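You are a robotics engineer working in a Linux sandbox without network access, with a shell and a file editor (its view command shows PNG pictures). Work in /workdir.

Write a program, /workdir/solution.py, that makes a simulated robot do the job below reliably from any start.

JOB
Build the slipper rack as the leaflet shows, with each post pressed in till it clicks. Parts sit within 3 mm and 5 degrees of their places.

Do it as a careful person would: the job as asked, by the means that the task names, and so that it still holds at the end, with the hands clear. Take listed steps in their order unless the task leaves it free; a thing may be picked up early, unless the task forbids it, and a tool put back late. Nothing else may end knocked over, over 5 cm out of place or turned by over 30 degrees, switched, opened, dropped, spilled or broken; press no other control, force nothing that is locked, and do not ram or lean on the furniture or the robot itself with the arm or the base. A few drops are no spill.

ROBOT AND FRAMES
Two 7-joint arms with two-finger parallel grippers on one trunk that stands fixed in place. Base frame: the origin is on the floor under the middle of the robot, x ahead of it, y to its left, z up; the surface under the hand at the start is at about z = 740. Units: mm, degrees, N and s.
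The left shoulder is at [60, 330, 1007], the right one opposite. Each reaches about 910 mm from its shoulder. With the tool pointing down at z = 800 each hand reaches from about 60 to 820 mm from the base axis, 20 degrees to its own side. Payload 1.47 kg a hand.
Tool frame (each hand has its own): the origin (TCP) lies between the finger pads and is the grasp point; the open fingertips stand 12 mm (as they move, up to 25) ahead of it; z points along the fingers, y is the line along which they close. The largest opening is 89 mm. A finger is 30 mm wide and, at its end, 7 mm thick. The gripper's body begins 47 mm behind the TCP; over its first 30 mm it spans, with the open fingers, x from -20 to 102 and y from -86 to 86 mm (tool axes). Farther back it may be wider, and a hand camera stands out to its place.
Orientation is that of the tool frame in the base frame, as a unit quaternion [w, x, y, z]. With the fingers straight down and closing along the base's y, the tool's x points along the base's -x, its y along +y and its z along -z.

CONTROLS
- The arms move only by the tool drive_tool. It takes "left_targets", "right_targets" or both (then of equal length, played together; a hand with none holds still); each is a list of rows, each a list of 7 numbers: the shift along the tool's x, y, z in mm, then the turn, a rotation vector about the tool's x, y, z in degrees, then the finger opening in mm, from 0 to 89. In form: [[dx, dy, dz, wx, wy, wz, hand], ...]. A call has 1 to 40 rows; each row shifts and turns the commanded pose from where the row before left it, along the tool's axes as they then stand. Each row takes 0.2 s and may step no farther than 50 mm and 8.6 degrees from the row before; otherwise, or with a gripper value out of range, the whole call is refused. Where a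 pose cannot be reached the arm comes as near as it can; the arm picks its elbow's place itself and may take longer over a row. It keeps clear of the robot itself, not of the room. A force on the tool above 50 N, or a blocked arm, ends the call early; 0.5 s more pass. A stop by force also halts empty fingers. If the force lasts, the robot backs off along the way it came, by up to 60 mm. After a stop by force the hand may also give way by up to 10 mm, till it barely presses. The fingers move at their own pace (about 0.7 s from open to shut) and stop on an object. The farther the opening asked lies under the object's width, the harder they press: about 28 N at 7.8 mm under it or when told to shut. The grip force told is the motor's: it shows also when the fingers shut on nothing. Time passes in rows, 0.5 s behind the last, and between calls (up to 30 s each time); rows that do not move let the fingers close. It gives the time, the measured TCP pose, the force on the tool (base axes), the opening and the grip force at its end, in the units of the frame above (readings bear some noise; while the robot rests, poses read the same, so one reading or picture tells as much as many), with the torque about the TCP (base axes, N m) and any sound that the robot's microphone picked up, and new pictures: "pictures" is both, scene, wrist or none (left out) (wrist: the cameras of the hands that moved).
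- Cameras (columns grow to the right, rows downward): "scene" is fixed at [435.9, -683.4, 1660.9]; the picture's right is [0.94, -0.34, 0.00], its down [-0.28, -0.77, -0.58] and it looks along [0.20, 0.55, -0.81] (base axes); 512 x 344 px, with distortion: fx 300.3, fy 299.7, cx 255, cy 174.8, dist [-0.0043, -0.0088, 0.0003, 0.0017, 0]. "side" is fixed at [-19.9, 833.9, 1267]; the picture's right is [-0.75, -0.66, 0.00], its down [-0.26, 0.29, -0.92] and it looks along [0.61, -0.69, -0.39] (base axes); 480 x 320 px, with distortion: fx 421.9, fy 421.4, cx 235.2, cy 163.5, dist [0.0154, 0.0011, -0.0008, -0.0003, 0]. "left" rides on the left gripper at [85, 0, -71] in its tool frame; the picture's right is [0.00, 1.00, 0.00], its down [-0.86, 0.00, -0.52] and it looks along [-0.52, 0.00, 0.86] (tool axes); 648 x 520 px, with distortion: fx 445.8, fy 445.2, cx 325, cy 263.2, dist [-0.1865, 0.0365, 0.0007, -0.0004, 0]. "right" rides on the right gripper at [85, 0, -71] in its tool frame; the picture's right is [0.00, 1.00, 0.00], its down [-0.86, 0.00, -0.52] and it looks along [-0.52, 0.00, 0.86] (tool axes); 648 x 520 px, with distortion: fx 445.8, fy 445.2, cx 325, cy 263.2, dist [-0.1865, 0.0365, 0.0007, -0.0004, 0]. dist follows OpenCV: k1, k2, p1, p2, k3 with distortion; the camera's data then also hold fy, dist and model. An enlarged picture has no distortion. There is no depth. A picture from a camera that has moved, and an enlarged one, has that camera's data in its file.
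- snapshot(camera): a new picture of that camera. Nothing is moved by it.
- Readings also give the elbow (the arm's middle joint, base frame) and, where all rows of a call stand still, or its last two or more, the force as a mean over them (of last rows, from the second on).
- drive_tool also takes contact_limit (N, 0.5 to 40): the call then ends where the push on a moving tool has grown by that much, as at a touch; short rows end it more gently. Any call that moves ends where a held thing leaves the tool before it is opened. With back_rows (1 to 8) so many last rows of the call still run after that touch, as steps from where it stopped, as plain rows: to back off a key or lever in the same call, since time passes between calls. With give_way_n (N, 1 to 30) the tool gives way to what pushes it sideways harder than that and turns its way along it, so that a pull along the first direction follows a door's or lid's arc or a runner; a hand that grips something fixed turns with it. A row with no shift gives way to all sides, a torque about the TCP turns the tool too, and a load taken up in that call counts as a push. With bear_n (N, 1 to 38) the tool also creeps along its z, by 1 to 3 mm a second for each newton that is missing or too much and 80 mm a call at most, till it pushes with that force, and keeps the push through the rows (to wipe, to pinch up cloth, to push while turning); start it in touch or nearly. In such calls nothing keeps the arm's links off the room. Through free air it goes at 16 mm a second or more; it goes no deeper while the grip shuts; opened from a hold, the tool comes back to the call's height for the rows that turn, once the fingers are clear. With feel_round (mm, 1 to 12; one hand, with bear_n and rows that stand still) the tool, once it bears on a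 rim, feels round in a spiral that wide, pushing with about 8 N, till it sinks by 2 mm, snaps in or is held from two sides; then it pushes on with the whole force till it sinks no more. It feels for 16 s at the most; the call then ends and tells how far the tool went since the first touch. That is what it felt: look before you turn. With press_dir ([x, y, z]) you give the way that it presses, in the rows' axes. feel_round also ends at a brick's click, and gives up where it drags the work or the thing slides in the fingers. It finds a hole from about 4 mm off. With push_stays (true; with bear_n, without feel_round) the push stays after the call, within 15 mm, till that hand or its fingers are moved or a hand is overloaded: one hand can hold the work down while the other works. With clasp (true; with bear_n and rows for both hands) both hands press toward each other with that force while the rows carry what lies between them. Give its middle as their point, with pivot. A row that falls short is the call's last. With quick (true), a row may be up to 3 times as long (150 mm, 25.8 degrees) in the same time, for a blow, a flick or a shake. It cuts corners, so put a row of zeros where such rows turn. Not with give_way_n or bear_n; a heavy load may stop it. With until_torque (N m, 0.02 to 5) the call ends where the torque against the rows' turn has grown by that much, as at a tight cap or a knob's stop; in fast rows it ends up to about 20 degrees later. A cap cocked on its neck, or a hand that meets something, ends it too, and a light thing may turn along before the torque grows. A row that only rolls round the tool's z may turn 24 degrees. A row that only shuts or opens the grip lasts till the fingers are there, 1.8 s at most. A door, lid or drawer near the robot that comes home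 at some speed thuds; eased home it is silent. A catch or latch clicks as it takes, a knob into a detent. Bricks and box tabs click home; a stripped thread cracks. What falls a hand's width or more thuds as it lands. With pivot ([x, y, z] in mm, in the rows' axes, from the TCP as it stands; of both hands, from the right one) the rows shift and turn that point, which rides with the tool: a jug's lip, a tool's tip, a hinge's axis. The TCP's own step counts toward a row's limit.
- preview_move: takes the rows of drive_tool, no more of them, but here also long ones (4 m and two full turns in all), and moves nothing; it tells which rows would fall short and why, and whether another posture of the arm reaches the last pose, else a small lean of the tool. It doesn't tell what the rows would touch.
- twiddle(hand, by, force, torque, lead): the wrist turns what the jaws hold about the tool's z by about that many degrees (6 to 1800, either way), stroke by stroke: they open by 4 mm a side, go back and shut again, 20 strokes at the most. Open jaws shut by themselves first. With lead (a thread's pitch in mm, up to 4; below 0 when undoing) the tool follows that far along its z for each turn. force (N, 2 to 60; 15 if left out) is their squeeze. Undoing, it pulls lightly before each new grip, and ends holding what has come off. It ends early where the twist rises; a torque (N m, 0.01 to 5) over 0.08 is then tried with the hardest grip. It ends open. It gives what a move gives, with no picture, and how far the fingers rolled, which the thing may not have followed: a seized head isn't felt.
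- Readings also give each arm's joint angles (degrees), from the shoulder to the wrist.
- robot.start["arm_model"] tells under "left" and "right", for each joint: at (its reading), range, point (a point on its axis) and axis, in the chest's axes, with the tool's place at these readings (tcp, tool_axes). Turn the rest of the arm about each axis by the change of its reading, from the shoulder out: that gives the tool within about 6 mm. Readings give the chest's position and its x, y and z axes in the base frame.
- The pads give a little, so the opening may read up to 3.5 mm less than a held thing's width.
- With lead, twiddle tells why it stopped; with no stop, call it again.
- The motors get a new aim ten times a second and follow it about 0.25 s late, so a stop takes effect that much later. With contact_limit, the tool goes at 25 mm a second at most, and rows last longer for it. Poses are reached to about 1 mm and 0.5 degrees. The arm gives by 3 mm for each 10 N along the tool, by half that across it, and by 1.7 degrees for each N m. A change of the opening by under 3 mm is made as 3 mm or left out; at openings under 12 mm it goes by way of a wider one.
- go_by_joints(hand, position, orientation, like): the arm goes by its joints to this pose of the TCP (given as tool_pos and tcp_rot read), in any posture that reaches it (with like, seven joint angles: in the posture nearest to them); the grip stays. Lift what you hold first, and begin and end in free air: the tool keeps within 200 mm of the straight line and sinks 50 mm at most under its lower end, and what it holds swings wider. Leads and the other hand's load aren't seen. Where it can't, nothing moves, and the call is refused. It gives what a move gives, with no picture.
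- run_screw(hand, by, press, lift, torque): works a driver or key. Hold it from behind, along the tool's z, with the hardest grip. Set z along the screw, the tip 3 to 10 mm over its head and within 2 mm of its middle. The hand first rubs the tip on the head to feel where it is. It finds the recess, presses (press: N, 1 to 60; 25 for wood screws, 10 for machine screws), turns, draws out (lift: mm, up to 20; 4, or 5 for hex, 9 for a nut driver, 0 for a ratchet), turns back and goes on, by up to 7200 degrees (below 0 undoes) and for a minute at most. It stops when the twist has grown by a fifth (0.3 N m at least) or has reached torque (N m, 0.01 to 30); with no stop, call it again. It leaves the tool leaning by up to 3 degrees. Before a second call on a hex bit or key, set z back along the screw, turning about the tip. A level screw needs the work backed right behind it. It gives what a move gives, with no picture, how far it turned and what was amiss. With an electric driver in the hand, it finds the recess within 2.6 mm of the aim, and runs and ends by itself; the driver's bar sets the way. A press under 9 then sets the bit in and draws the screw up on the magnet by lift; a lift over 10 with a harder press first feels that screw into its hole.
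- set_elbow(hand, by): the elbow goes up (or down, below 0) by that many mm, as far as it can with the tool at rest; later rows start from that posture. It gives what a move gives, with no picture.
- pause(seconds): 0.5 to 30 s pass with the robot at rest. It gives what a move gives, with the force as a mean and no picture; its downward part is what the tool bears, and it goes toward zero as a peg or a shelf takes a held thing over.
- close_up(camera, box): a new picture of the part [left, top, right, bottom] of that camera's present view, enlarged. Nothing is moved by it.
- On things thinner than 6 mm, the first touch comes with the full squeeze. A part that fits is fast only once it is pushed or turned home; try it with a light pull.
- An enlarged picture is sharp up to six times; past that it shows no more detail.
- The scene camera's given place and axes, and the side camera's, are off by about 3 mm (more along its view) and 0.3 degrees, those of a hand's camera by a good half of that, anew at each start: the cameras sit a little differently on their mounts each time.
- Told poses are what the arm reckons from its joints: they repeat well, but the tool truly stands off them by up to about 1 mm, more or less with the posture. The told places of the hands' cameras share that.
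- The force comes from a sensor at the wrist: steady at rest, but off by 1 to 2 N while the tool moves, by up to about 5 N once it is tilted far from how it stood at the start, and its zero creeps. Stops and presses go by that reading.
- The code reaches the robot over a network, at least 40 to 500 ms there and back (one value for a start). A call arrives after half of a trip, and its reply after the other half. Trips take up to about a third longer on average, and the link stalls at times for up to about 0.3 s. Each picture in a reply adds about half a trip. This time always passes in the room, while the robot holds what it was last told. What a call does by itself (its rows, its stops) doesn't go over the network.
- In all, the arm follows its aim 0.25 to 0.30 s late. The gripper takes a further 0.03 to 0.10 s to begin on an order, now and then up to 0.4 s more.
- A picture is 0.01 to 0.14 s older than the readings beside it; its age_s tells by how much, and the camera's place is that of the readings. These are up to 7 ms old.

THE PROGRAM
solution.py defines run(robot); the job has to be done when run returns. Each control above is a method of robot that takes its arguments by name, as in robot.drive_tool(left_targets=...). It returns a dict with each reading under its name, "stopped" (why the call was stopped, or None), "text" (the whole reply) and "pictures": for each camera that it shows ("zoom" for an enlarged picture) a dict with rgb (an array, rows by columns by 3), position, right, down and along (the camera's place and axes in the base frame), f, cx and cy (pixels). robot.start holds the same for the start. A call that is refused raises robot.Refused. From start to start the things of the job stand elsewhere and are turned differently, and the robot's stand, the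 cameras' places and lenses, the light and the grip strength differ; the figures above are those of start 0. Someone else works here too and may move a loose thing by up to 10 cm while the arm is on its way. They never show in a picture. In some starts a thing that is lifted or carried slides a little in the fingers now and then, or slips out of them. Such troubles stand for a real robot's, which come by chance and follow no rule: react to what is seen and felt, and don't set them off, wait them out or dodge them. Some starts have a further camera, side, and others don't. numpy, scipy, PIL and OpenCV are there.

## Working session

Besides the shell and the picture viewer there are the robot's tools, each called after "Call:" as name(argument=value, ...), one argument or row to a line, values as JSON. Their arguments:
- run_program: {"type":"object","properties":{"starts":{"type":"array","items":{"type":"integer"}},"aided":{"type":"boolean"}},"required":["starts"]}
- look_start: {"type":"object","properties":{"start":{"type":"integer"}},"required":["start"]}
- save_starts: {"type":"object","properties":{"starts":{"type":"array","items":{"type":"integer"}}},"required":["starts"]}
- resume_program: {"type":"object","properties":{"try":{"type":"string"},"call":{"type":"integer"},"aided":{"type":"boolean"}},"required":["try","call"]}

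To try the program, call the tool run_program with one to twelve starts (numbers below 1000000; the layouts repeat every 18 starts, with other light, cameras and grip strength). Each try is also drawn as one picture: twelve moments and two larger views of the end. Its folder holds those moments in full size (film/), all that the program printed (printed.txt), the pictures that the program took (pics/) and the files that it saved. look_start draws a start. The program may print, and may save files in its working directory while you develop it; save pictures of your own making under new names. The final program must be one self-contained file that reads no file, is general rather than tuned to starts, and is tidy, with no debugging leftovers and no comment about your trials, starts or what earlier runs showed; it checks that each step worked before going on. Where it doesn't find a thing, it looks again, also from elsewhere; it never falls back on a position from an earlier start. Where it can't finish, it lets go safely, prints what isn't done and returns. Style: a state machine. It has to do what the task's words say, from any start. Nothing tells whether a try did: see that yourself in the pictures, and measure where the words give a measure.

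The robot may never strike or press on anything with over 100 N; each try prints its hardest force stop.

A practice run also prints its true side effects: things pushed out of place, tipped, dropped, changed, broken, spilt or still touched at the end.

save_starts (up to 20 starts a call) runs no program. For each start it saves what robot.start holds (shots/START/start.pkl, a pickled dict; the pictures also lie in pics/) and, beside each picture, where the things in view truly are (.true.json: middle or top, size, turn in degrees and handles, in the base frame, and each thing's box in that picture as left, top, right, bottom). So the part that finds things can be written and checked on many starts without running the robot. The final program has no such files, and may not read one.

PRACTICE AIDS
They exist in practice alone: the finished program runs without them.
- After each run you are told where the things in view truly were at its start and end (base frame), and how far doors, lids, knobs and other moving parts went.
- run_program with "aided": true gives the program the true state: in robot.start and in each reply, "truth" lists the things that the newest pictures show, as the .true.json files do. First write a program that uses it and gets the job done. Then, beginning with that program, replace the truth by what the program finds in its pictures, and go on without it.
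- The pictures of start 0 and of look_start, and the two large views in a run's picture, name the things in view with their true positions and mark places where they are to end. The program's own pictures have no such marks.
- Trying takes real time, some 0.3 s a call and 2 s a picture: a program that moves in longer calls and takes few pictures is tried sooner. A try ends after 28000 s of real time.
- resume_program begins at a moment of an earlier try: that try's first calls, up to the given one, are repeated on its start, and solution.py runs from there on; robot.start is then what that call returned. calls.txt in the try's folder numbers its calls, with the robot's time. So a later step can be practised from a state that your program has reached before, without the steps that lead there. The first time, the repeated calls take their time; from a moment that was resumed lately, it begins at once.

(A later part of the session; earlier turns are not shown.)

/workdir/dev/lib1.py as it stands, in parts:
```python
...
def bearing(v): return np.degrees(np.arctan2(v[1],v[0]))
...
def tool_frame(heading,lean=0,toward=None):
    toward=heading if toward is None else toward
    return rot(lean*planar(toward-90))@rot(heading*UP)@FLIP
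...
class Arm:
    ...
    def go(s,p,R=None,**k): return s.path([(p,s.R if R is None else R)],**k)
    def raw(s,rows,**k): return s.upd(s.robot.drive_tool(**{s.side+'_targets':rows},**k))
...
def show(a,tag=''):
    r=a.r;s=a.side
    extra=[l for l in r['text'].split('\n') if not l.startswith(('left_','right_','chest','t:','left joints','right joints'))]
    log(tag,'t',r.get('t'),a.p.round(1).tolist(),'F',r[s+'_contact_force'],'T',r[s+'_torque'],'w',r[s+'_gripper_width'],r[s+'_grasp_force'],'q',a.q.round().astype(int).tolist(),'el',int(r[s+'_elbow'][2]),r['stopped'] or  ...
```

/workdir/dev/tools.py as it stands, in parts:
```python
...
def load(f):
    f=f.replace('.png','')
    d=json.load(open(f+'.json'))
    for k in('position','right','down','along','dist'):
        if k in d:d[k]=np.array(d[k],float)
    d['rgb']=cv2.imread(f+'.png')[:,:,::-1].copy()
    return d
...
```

View /workdir/v/a.png

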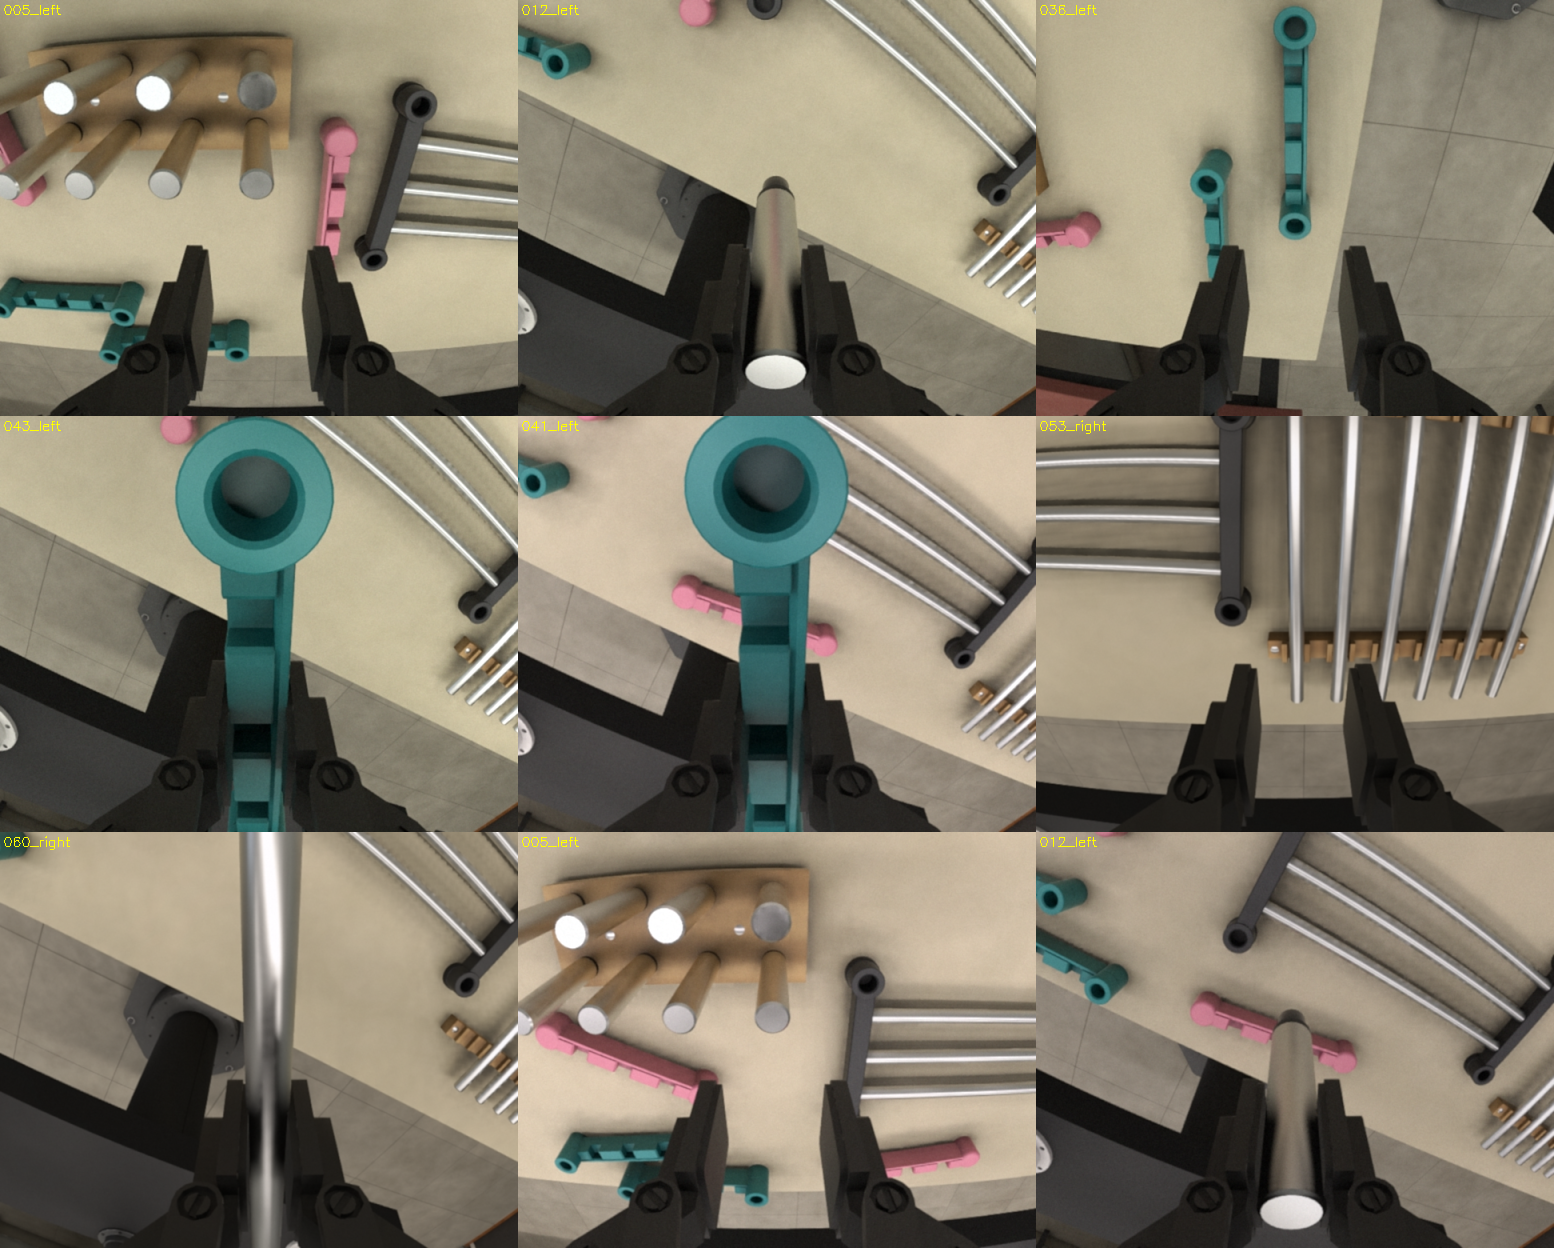

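```bash
cd /workdir; python3 - <<'E'
import pickle,numpy as np
from scipy.spatial.transform import Rotation
for s in range(0,18,3):
    d=pickle.load(open(f'shots/{s}/start.pkl','rb'))
    for a in('left','right'):
        q=d[a+'_tcp_rot'];R=Rotation.from_quat([*q[1:],q[0]]).as_matrix();p=d['pictures'][a]
        print(s,a,(R.T@(p['position']-d[a+'_tool_pos'])).round(1),(R.T@p['along']).round(3),p['f'],p['cx'],p['cy'],p['dist'][:2],p['rgb'].shape)
E
cat dev/lib1.py > solution.py; cat >> solution.py <<'E'
def run(robot):
    R=Arm(robot,'right');L=Arm(robot,'left')
    T=robot.start['truth'];data=[]
    def snap(a,tag):
        r=a.raw([[0]*6+[a.grip]]*2,pictures='wrist');data.append((tag,a.side,a.p,a.R,r[a.side+'_gripper_width'],r['pictures'][a.side]));show(a,tag)
    def down(a,c):
        Rm=tool_frame(0,31);a.go(np.array(c)-Rm@[85,0,-71],Rm);snap(a,'survey')
    down(R,[580,-320,1260])
    down(L,[560,110,1260]);down(L,[560,470,1260]);down(L,[790,430,1200])
    b=np.array([t for t in T if t['name']=='rack base'][0]['centre'])
    for a,o in((L,R),(R,L)):
        o.go([330,500*o.sign,1120],tool_frame(0))
        v=(b-a.shoulder)[:2];d=np.linalg.norm(v);p=a.shoulder[:2]+v*min(1,600/d)
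        for h in(0,-110,110):
            a.go([*p,1020],tool_frame(bearing(v)+h));snap(a,'cal')
        a.go([*(p-v/d*60),1040],tool_frame(bearing(v),35));snap(a,'cal')
    pickle.dump(data,open('views.pkl','wb'))
E
```

```text
0 left [ 85.7   0.2 -70.3] [-0.517 -0.     0.856] 445.8 325.0 263.2 [-0.1865  0.0365] (520, 648, 3)
0 right [ 85.   -0.3 -71.2] [-0.518 -0.002  0.856] 445.8 325.0 263.2 [-0.1865  0.0365] (520, 648, 3)
3 left [ 84.8  -0.2 -70.2] [-0.516 -0.001  0.856] 445.8 325.0 263.2 [-0.1865  0.0365] (520, 648, 3)
3 right [ 84.9   0.3 -71.4] [-0.517 -0.     0.856] 445.8 325.0 263.2 [-0.1865  0.0365] (520, 648, 3)
6 left [ 84.6   0.3 -70.5] [-0.518  0.001  0.855] 445.8 325.0 263.2 [-0.1865  0.0365] (520, 648, 3)
6 right [ 85.3   0.1 -71.3] [-0.518  0.     0.855] 445.8 325.0 263.2 [-0.1865  0.0365] (520, 648, 3)
9 left [ 84.8  -0.6 -70.2] [-0.517 -0.     0.856] 445.8 325.0 263.2 [-0.1865  0.0365] (520, 648, 3)
9 right [ 85.2   0.6 -71.6] [-0.518  0.001  0.855] 445.8 325.0 263.2 [-0.1865  0.0365] (520, 648, 3)
12 left [ 85.4   0.6 -70.5] [-0.518  0.     0.856] 445.8 325.0 263.2 [-0.1865  0.0365] (520, 648, 3)
12 right [ 85.2  -0.2 -71.6] [-0.517  0.     0.856] 445.8 325.0 263.2 [-0.1865  0.0365] (520, 648, 3)
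15 left [ 85.    0.1 -70.8] [-0.515  0.     0.857] 445.8 325.0 263.2 [-0.1865  0.0365] (520, 648, 3)
15 right [ 85.5  -0.  -71.3] [-0.515 -0.     0.857] 445.8 325.0 263.2 [-0.1865  0.0365] (520, 648, 3)
```

Call:
run_program(
  starts=[0,5,7,8,9,12,15,17],
  aided=true,
)

```text
start 0: the program ran to its end; ended at 73 s after 26 calls; force stops 0; side effects: none; picture: runs/008_start0/film.png
truly, at the start (base frame, mm): rack base middle [619.0, -156.0, 753.0], turned 173.0 degrees; teal side piece middle [472.0, 203.0, 761.0], turned 179.0 degrees; teal side piece middle [574.0, 218.0, 761.0], turned 0.0 degrees; shelf rod middle [625.0, -296.0, 762.0], turned 90.0 degrees; shelf rod middle [625.0, -334.0, 762.0], turned 90.0 degrees; shelf rod middle [625.0, -376.0, 762.0], turned 90.0 degrees; pink side piece middle [599.0, 417.0, 754.0], turned -111.0 degrees; pink side piece middle [639.0, 144.0, 754.0], turned -167.0 degrees; shelf rod middle [625.0, -416.0, 762.0], turned 90.0 degrees; shelf rod middle [625.0, -454.0, 762.0], turned 90.0 degrees; shelf rod middle [625.0, -494.0, 762.0], turned 90.0 degrees; rack post middle [720.0, 320.0, 799.0], turned -90.0 degrees; rack post middle [720.0, 270.0, 799.0], turned -90.0 degrees; rack post middle [720.0, 220.0, 799.0], turned -90.0 degrees; rack post middle [720.0, 170.0, 799.0], turned -90.0 degrees; rack post middle [770.0, 320.0, 799.0], turned -90.0 degrees
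truly, at the end (base frame, mm): rack base middle [619.0, -156.0, 753.0], turned 173.0 degrees; teal side piece middle [472.0, 203.0, 761.0], turned 179.0 degrees; teal side piece middle [574.0, 218.0, 761.0], turned 0.0 degrees; shelf rod middle [625.0, -296.0, 762.0], turned 90.0 degrees; shelf rod middle [625.0, -334.0, 762.0], turned 90.0 degrees; shelf rod middle [625.0, -376.0, 762.0], turned 90.0 degrees; pink side piece middle [599.0, 417.0, 754.0], turned -111.0 degrees; pink side piece middle [639.0, 144.0, 754.0], turned -167.0 degrees; shelf rod middle [625.0, -416.0, 762.0], turned 90.0 degrees; shelf rod middle [625.0, -454.0, 762.0], turned 90.0 degrees; shelf rod middle [625.0, -494.0, 762.0], turned 90.0 degrees; rack post middle [720.0, 320.0, 799.0], turned -90.0 degrees; rack post middle [720.0, 270.0, 799.0], turned -90.0 degrees; rack post middle [720.0, 220.0, 799.0], turned -90.0 degrees; rack post middle [720.0, 170.0, 799.0], turned -90.0 degrees; rack post middle [770.0, 320.0, 799.0], turned -90.0 degrees

start 5: the program ran to its end; ended at 76 s after 26 calls; force stops 0; side effects: none; picture: runs/008_start5/film.png
truly, at the start (base frame, mm): rack base middle [656.0, 1.0, 753.0], turned -95.0 degrees; teal side piece middle [465.0, 366.0, 761.0], turned 5.0 degrees; teal side piece middle [529.0, 484.0, 761.0], turned 1.0 degrees; shelf rod middle [625.0, -196.0, 762.0], turned 90.0 degrees; shelf rod middle [625.0, -234.0, 762.0], turned 90.0 degrees; shelf rod middle [625.0, -276.0, 762.0], turned 90.0 degrees; pink side piece middle [740.0, 500.0, 754.0], turned 102.0 degrees; pink side piece middle [637.0, 203.0, 754.0], turned -89.0 degrees; shelf rod middle [625.0, -316.0, 762.0], turned 90.0 degrees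; shelf rod middle [625.0, -354.0, 762.0], turned 90.0 degrees; shelf rod middle [625.0, -394.0, 762.0], turned 90.0 degrees; rack post middle [720.0, 420.0, 799.0], turned -90.0 degrees; rack post middle [720.0, 370.0, 799.0], turned -90.0 degrees; rack post middle [720.0, 320.0, 799.0], turned -90.0 degrees; rack post middle [720.0, 270.0, 799.0], turned -90.0 degrees; rack post middle [770.0, 420.0, 799.0], turned -90.0 degrees
truly, at the end (base frame, mm): rack base middle [656.0, 1.0, 753.0], turned -95.0 degrees; teal side piece middle [465.0, 366.0, 761.0], turned 5.0 degrees; teal side piece middle [529.0, 484.0, 761.0], turned 1.0 degrees; shelf rod middle [625.0, -196.0, 762.0], turned 90.0 degrees; shelf rod middle [625.0, -234.0, 762.0], turned 90.0 degrees; shelf rod middle [625.0, -276.0, 762.0], turned 90.0 degrees; pink side piece middle [740.0, 500.0, 754.0], turned 102.0 degrees; pink side piece middle [637.0, 203.0, 754.0], turned -89.0 degrees; shelf rod middle [625.0, -316.0, 762.0], turned 90.0 degrees; shelf rod middle [625.0, -354.0, 762.0], turned 90.0 degrees; shelf rod middle [625.0, -394.0, 762.0], turned 90.0 degrees; rack post middle [720.0, 420.0, 799.0], turned -90.0 degrees; rack post middle [720.0, 370.0, 799.0], turned -90.0 degrees; rack post middle [720.0, 320.0, 799.0], turned -90.0 degrees; rack post middle [720.0, 270.0, 799.0], turned -90.0 degrees; rack post middle [770.0, 420.0, 799.0], turned -90.0 degrees

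start 7: the program ran to its end; ended at 67 s after 26 calls; force stops 0; side effects: none; picture: runs/008_start7/film.png
truly, at the start (base frame, mm): rack base middle [581.0, 98.0, 753.0], turned -109.0 degrees; teal side piece middle [478.0, 446.0, 761.0], turned 7.0 degrees; teal side piece middle [663.0, 474.0, 761.0], turned -175.0 degrees; shelf rod middle [625.0, -146.0, 762.0], turned 90.0 degrees; shelf rod middle [625.0, -184.0, 762.0], turned 90.0 degrees; shelf rod middle [625.0, -226.0, 762.0], turned 90.0 degrees; pink side piece middle [569.0, 397.0, 754.0], turned -2.0 degrees; pink side piece middle [866.0, 420.0, 754.0], turned 0.0 degrees; shelf rod middle [625.0, -266.0, 762.0], turned 90.0 degrees; shelf rod middle [625.0, -304.0, 762.0], turned 90.0 degrees; shelf rod middle [625.0, -344.0, 762.0], turned 90.0 degrees; rack post middle [720.0, 470.0, 799.0], turned -90.0 degrees; rack post middle [720.0, 420.0, 799.0], turned -90.0 degrees; rack post middle [720.0, 370.0, 799.0], turned -90.0 degrees; rack post middle [720.0, 320.0, 799.0], turned -90.0 degrees; rack post middle [770.0, 470.0, 799.0], turned -90.0 degrees
truly, at the end (base frame, mm): rack base middle [581.0, 98.0, 753.0], turned -109.0 degrees; teal side piece middle [478.0, 446.0, 761.0], turned 7.0 degrees; teal side piece middle [663.0, 474.0, 761.0], turned -175.0 degrees; shelf rod middle [625.0, -146.0, 762.0], turned 90.0 degrees; shelf rod middle [625.0, -184.0, 762.0], turned 90.0 degrees; shelf rod middle [625.0, -226.0, 762.0], turned 90.0 degrees; pink side piece middle [569.0, 397.0, 754.0], turned -2.0 degrees; pink side piece middle [866.0, 420.0, 754.0], turned 0.0 degrees; shelf rod middle [625.0, -266.0, 762.0], turned 90.0 degrees; shelf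 rod middle [625.0, -304.0, 762.0], turned 90.0 degrees; shelf rod middle [625.0, -344.0, 762.0], turned 90.0 degrees; rack post middle [720.0, 470.0, 799.0], turned -90.0 degrees; rack post middle [720.0, 420.0, 799.0], turned -90.0 degrees; rack post middle [720.0, 370.0, 799.0], turned -90.0 degrees; rack post middle [720.0, 320.0, 799.0], turned -90.0 degrees; rack post middle [770.0, 470.0, 799.0], turned -90.0 degrees

start 8: the program ran to its end; ended at 69 s after 26 calls; force stops 0; side effects: none; picture: runs/008_start8/film.png
truly, at the start (base frame, mm): rack base middle [629.0, 39.0, 753.0], turned -113.0 degrees; teal side piece middle [413.0, 223.0, 761.0], turned 11.0 degrees; teal side piece middle [479.0, 346.0, 761.0], turned -2.0 degrees; shelf rod middle [575.0, -196.0, 762.0], turned 90.0 degrees; shelf rod middle [575.0, -234.0, 762.0], turned 90.0 degrees; shelf rod middle [575.0, -276.0, 762.0], turned 90.0 degrees; pink side piece middle [568.0, 359.0, 754.0], turned -4.0 degrees; pink side piece middle [850.0, 366.0, 754.0], turned 166.0 degrees; shelf rod middle [575.0, -316.0, 762.0], turned 90.0 degrees; shelf rod middle [575.0, -354.0, 762.0], turned 90.0 degrees; shelf rod middle [575.0, -394.0, 762.0], turned 90.0 degrees; rack post middle [670.0, 420.0, 799.0], turned -90.0 degrees; rack post middle [670.0, 370.0, 799.0], turned -90.0 degrees; rack post middle [670.0, 320.0, 799.0], turned -90.0 degrees; rack post middle [670.0, 270.0, 799.0], turned -90.0 degrees; rack post middle [720.0, 420.0, 799.0], turned -90.0 degrees
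truly, at the end (base frame, mm): rack base middle [629.0, 39.0, 753.0], turned -113.0 degrees; teal side piece middle [413.0, 223.0, 761.0], turned 11.0 degrees; teal side piece middle [479.0, 346.0, 761.0], turned -2.0 degrees; shelf rod middle [575.0, -196.0, 762.0], turned 90.0 degrees; shelf rod middle [575.0, -234.0, 762.0], turned 90.0 degrees; shelf rod middle [575.0, -276.0, 762.0], turned 90.0 degrees; pink side piece middle [568.0, 359.0, 754.0], turned -4.0 degrees; pink side piece middle [850.0, 366.0, 754.0], turned 166.0 degrees; shelf rod middle [575.0, -316.0, 762.0], turned 90.0 degrees; shelf rod middle [575.0, -354.0, 762.0], turned 90.0 degrees; shelf rod middle [575.0, -394.0, 762.0], turned 90.0 degrees; rack post middle [670.0, 420.0, 799.0], turned -90.0 degrees; rack post middle [670.0, 370.0, 799.0], turned -90.0 degrees; rack post middle [670.0, 320.0, 799.0], turned -90.0 degrees; rack post middle [670.0, 270.0, 799.0], turned -90.0 degrees; rack post middle [720.0, 420.0, 799.0], turned -90.0 degrees

start 9: the program ran to its end; ended at 70 s after 26 calls; force stops 0; side effects: none; picture: runs/008_start9/film.png
truly, at the start (base frame, mm): rack base middle [657.0, -76.0, 753.0], turned -72.0 degrees; teal side piece middle [520.0, 193.0, 761.0], turned -122.0 degrees; teal side piece middle [661.0, 412.0, 761.0], turned 87.0 degrees; shelf rod middle [625.0, -296.0, 762.0], turned 90.0 degrees; shelf rod middle [625.0, -334.0, 762.0], turned 90.0 degrees; shelf rod middle [625.0, -376.0, 762.0], turned 90.0 degrees; pink side piece middle [463.0, 20.0, 754.0], turned 163.0 degrees; pink side piece middle [644.0, 243.0, 754.0], turned 4.0 degrees; shelf rod middle [625.0, -416.0, 762.0], turned 90.0 degrees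; shelf rod middle [625.0, -454.0, 762.0], turned 90.0 degrees; shelf rod middle [625.0, -494.0, 762.0], turned 90.0 degrees; rack post middle [720.0, 320.0, 799.0], turned -90.0 degrees; rack post middle [720.0, 270.0, 799.0], turned -90.0 degrees; rack post middle [720.0, 220.0, 799.0], turned -90.0 degrees; rack post middle [720.0, 170.0, 799.0], turned -90.0 degrees; rack post middle [770.0, 320.0, 799.0], turned -90.0 degrees
truly, at the end (base frame, mm): rack base middle [657.0, -76.0, 753.0], turned -72.0 degrees; teal side piece middle [520.0, 193.0, 761.0], turned -122.0 degrees; teal side piece middle [661.0, 412.0, 761.0], turned 87.0 degrees; shelf rod middle [625.0, -296.0, 762.0], turned 90.0 degrees; shelf rod middle [625.0, -334.0, 762.0], turned 90.0 degrees; shelf rod middle [625.0, -376.0, 762.0], turned 90.0 degrees; pink side piece middle [463.0, 20.0, 754.0], turned 163.0 degrees; pink side piece middle [644.0, 243.0, 754.0], turned 4.0 degrees; shelf rod middle [625.0, -416.0, 762.0], turned 90.0 degrees; shelf rod middle [625.0, -454.0, 762.0], turned 90.0 degrees; shelf rod middle [625.0, -494.0, 762.0], turned 90.0 degrees; rack post middle [720.0, 320.0, 799.0], turned -90.0 degrees; rack post middle [720.0, 270.0, 799.0], turned -90.0 degrees; rack post middle [720.0, 220.0, 799.0], turned -90.0 degrees; rack post middle [720.0, 170.0, 799.0], turned -90.0 degrees; rack post middle [770.0, 320.0, 799.0], turned -90.0 degrees

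start 12: the program ran to its end; ended at 79 s after 26 calls; force stops 0; side effects: none; picture: runs/008_start12/film.png
truly, at the start (base frame, mm): rack base middle [637.0, 158.0, 753.0], turned 81.0 degrees; teal side piece middle [432.0, 196.0, 761.0], turned -42.0 degrees; teal side piece middle [606.0, 542.0, 761.0], turned -7.0 degrees; shelf rod middle [575.0, -96.0, 762.0], turned 90.0 degrees; shelf rod middle [575.0, -134.0, 762.0], turned 90.0 degrees; shelf rod middle [575.0, -176.0, 762.0], turned 90.0 degrees; pink side piece middle [475.0, 535.0, 754.0], turned -93.0 degrees; pink side piece middle [845.0, 421.0, 754.0], turned 26.0 degrees; shelf rod middle [575.0, -216.0, 762.0], turned 90.0 degrees; shelf rod middle [575.0, -254.0, 762.0], turned 90.0 degrees; shelf rod middle [575.0, -294.0, 762.0], turned 90.0 degrees; rack post middle [670.0, 520.0, 799.0], turned -90.0 degrees; rack post middle [670.0, 470.0, 799.0], turned -90.0 degrees; rack post middle [670.0, 420.0, 799.0], turned -90.0 degrees; rack post middle [670.0, 370.0, 799.0], turned -90.0 degrees; rack post middle [720.0, 520.0, 799.0], turned -90.0 degrees
truly, at the end (base frame, mm): rack base middle [637.0, 158.0, 753.0], turned 81.0 degrees; teal side piece middle [432.0, 196.0, 761.0], turned -42.0 degrees; teal side piece middle [606.0, 542.0, 761.0], turned -7.0 degrees; shelf rod middle [575.0, -96.0, 762.0], turned 90.0 degrees; shelf rod middle [575.0, -134.0, 762.0], turned 90.0 degrees; shelf rod middle [575.0, -176.0, 762.0], turned 90.0 degrees; pink side piece middle [475.0, 535.0, 754.0], turned -93.0 degrees; pink side piece middle [845.0, 421.0, 754.0], turned 26.0 degrees; shelf rod middle [575.0, -216.0, 762.0], turned 90.0 degrees;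 shelf rod middle [575.0, -254.0, 762.0], turned 90.0 degrees; shelf rod middle [575.0, -294.0, 762.0], turned 90.0 degrees; rack post middle [670.0, 520.0, 799.0], turned -90.0 degrees; rack post middle [670.0, 470.0, 799.0], turned -90.0 degrees; rack post middle [670.0, 420.0, 799.0], turned -90.0 degrees; rack post middle [670.0, 370.0, 799.0], turned -90.0 degrees; rack post middle [720.0, 520.0, 799.0], turned -90.0 degrees

start 15: the program ran to its end; ended at 76 s after 26 calls; force stops 0; side effects: none; picture: runs/008_start15/film.png
truly, at the start (base frame, mm): rack base middle [644.0, 40.0, 753.0], turned 38.0 degrees; teal side piece middle [469.0, 379.0, 761.0], turned 170.0 degrees; teal side piece middle [540.0, 328.0, 761.0], turned -1.0 degrees; shelf rod middle [625.0, -196.0, 762.0], turned 90.0 degrees; shelf rod middle [625.0, -234.0, 762.0], turned 90.0 degrees; shelf rod middle [625.0, -276.0, 762.0], turned 90.0 degrees; pink side piece middle [616.0, 356.0, 754.0], turned -14.0 degrees; pink side piece middle [837.0, 528.0, 754.0], turned 99.0 degrees; shelf rod middle [625.0, -316.0, 762.0], turned 90.0 degrees; shelf rod middle [625.0, -354.0, 762.0], turned 90.0 degrees; shelf rod middle [625.0, -394.0, 762.0], turned 90.0 degrees; rack post middle [720.0, 420.0, 799.0], turned -90.0 degrees; rack post middle [720.0, 370.0, 799.0], turned -90.0 degrees; rack post middle [720.0, 320.0, 799.0], turned -90.0 degrees; rack post middle [720.0, 270.0, 799.0], turned -90.0 degrees; rack post middle [770.0, 420.0, 799.0], turned -90.0 degrees
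truly, at the end (base frame, mm): rack base middle [644.0, 40.0, 753.0], turned 38.0 degrees; teal side piece middle [469.0, 379.0, 761.0], turned 170.0 degrees; teal side piece middle [540.0, 328.0, 761.0], turned -1.0 degrees; shelf rod middle [625.0, -196.0, 762.0], turned 90.0 degrees; shelf rod middle [625.0, -234.0, 762.0], turned 90.0 degrees; shelf rod middle [625.0, -276.0, 762.0], turned 90.0 degrees; pink side piece middle [616.0, 356.0, 754.0], turned -14.0 degrees; pink side piece middle [837.0, 528.0, 754.0], turned 99.0 degrees; shelf rod middle [625.0, -316.0, 762.0], turned 90.0 degrees; shelf rod middle [625.0, -354.0, 762.0], turned 90.0 degrees; shelf rod middle [625.0, -394.0, 762.0], turned 90.0 degrees; rack post middle [720.0, 420.0, 799.0], turned -90.0 degrees; rack post middle [720.0, 370.0, 799.0], turned -90.0 degrees; rack post middle [720.0, 320.0, 799.0], turned -90.0 degrees; rack post middle [720.0, 270.0, 799.0], turned -90.0 degrees; rack post middle [770.0, 420.0, 799.0], turned -90.0 degrees

start 17: the program ran to its end; ended at 67 s after 26 calls; force stops 0; side effects: none; picture: runs/008_start17/film.png
truly, at the start (base frame, mm): rack base middle [573.0, 39.0, 753.0], turned 25.0 degrees; teal side piece middle [405.0, 302.0, 761.0], turned 12.0 degrees; teal side piece middle [482.0, 383.0, 761.0], turned 5.0 degrees; shelf rod middle [575.0, -196.0, 762.0], turned 90.0 degrees; shelf rod middle [575.0, -234.0, 762.0], turned 90.0 degrees; shelf rod middle [575.0, -276.0, 762.0], turned 90.0 degrees; pink side piece middle [543.0, 356.0, 754.0], turned 5.0 degrees; pink side piece middle [615.0, 301.0, 754.0], turned -3.0 degrees; shelf rod middle [575.0, -316.0, 762.0], turned 90.0 degrees; shelf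 rod middle [575.0, -354.0, 762.0], turned 90.0 degrees; shelf rod middle [575.0, -394.0, 762.0], turned 90.0 degrees; rack post middle [670.0, 420.0, 799.0], turned -90.0 degrees; rack post middle [670.0, 370.0, 799.0], turned -90.0 degrees; rack post middle [670.0, 320.0, 799.0], turned -90.0 degrees; rack post middle [670.0, 270.0, 799.0], turned -90.0 degrees; rack post middle [720.0, 420.0, 799.0], turned -90.0 degrees
truly, at the end (base frame, mm): rack base middle [573.0, 39.0, 753.0], turned 25.0 degrees; teal side piece middle [405.0, 302.0, 761.0], turned 12.0 degrees; teal side piece middle [482.0, 383.0, 761.0], turned 5.0 degrees; shelf rod middle [575.0, -196.0, 762.0], turned 90.0 degrees; shelf rod middle [575.0, -234.0, 762.0], turned 90.0 degrees; shelf rod middle [575.0, -276.0, 762.0], turned 90.0 degrees; pink side piece middle [543.0, 356.0, 754.0], turned 5.0 degrees; pink side piece middle [615.0, 301.0, 754.0], turned -3.0 degrees; shelf rod middle [575.0, -316.0, 762.0], turned 90.0 degrees; shelf rod middle [575.0, -354.0, 762.0], turned 90.0 degrees; shelf rod middle [575.0, -394.0, 762.0], turned 90.0 degrees; rack post middle [670.0, 420.0, 799.0], turned -90.0 degrees; rack post middle [670.0, 370.0, 799.0], turned -90.0 degrees; rack post middle [670.0, 320.0, 799.0], turned -90.0 degrees; rack post middle [670.0, 270.0, 799.0], turned -90.0 degrees; rack post middle [720.0, 420.0, 799.0], turned -90.0 degrees
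```

```bash
cd /workdir; grep -c . runs/008*/log.txt | tr '\n' ' '; grep -h "\['" runs/008*/log.txt | cut -c1-300; python3 - <<'E'
import pickle,cv2,numpy as np
rows=[]
for s in(5,9,12):
    d=pickle.load(open(f'runs/008_start{s}/views.pkl','rb'))
    rows.append(np.hstack([cv2.resize(v[5]['rgb'][:,:,::-1],None,fx=.6,fy=.6,interpolation=cv2.INTER_AREA) for v in d[:4]]))
d=pickle.load(open(f'runs/008_start7/views.pkl','rb'))
rows.append(np.hstack([cv2.resize(v[5]['rgb'][:,:,::-1],None,fx=.6,fy=.6,interpolation=cv2.INTER_AREA) for v in d[4:8]]))
cv2.imwrite('v/a.png',np.vstack(rows))
for v in d: 
    p=v[5];print(v[1],(v[3].T@(p['position']-v[2])).round(1),(v[3].T@p['along']).round(4),(v[3].T@p['right']).round(4))
E
```

```text
runs/008_start0/log.txt:12 runs/008_start12/log.txt:12 runs/008_start15/log.txt:12 runs/008_start17/log.txt:12 runs/008_start5/log.txt:12 runs/008_start7/log.txt:12 runs/008_start8/log.txt:12 runs/008_start9/log.txt:12 right [ 85.6   0.1 -71.2] [-0.5167 -0.0019  0.8562] [-7.0e-04  1.0e+00  1.8e-03]
left [ 84.7  -0.6 -70.6] [-0.5162 -0.0023  0.8565] [-0.0013  1.      0.0018]
left [ 84.6  -0.3 -70.5] [-0.5157 -0.0021  0.8568] [-0.0014  1.      0.0016]
left [ 84.5  -0.1 -70.5] [-0.5159 -0.0017  0.8566] [-0.001   1.      0.0014]
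left [ 84.6  -0.4 -70.1] [-0.5181 -0.001   0.8554] [-1.e-04  1.e+00  1.e-03]
left [ 85.2   0.5 -70.1] [-5.195e-01 -5.000e-04  8.545e-01] [-5.e-04  1.e+00  3.e-04]
left [ 85.6  -0.9 -70.3] [-0.5158 -0.      0.8567] [6.0000e-04 1.0001e+00 4.0000e-04]
left [ 84.5  -0.  -70.8] [-0.5169 -0.0034  0.8562] [-0.0022  1.      0.0027]
right [ 85.    0.7 -71.7] [-5.154e-01 -4.000e-04  8.569e-01] [1.e-04 1.e+00 6.e-04]
right [ 85.4  -0.  -71.9] [-0.5171 -0.0011  0.8559] [-1.2e-03  1.0e+00  6.0e-04]
right [ 84.7  -0.4 -71.9] [-0.5174  0.0018  0.8558] [ 4.0e-04  1.0e+00 -1.8e-03]
right [ 85.7   0.4 -71.7] [-0.5156 -0.0017  0.8568] [-0.0013  1.      0.0012]
```

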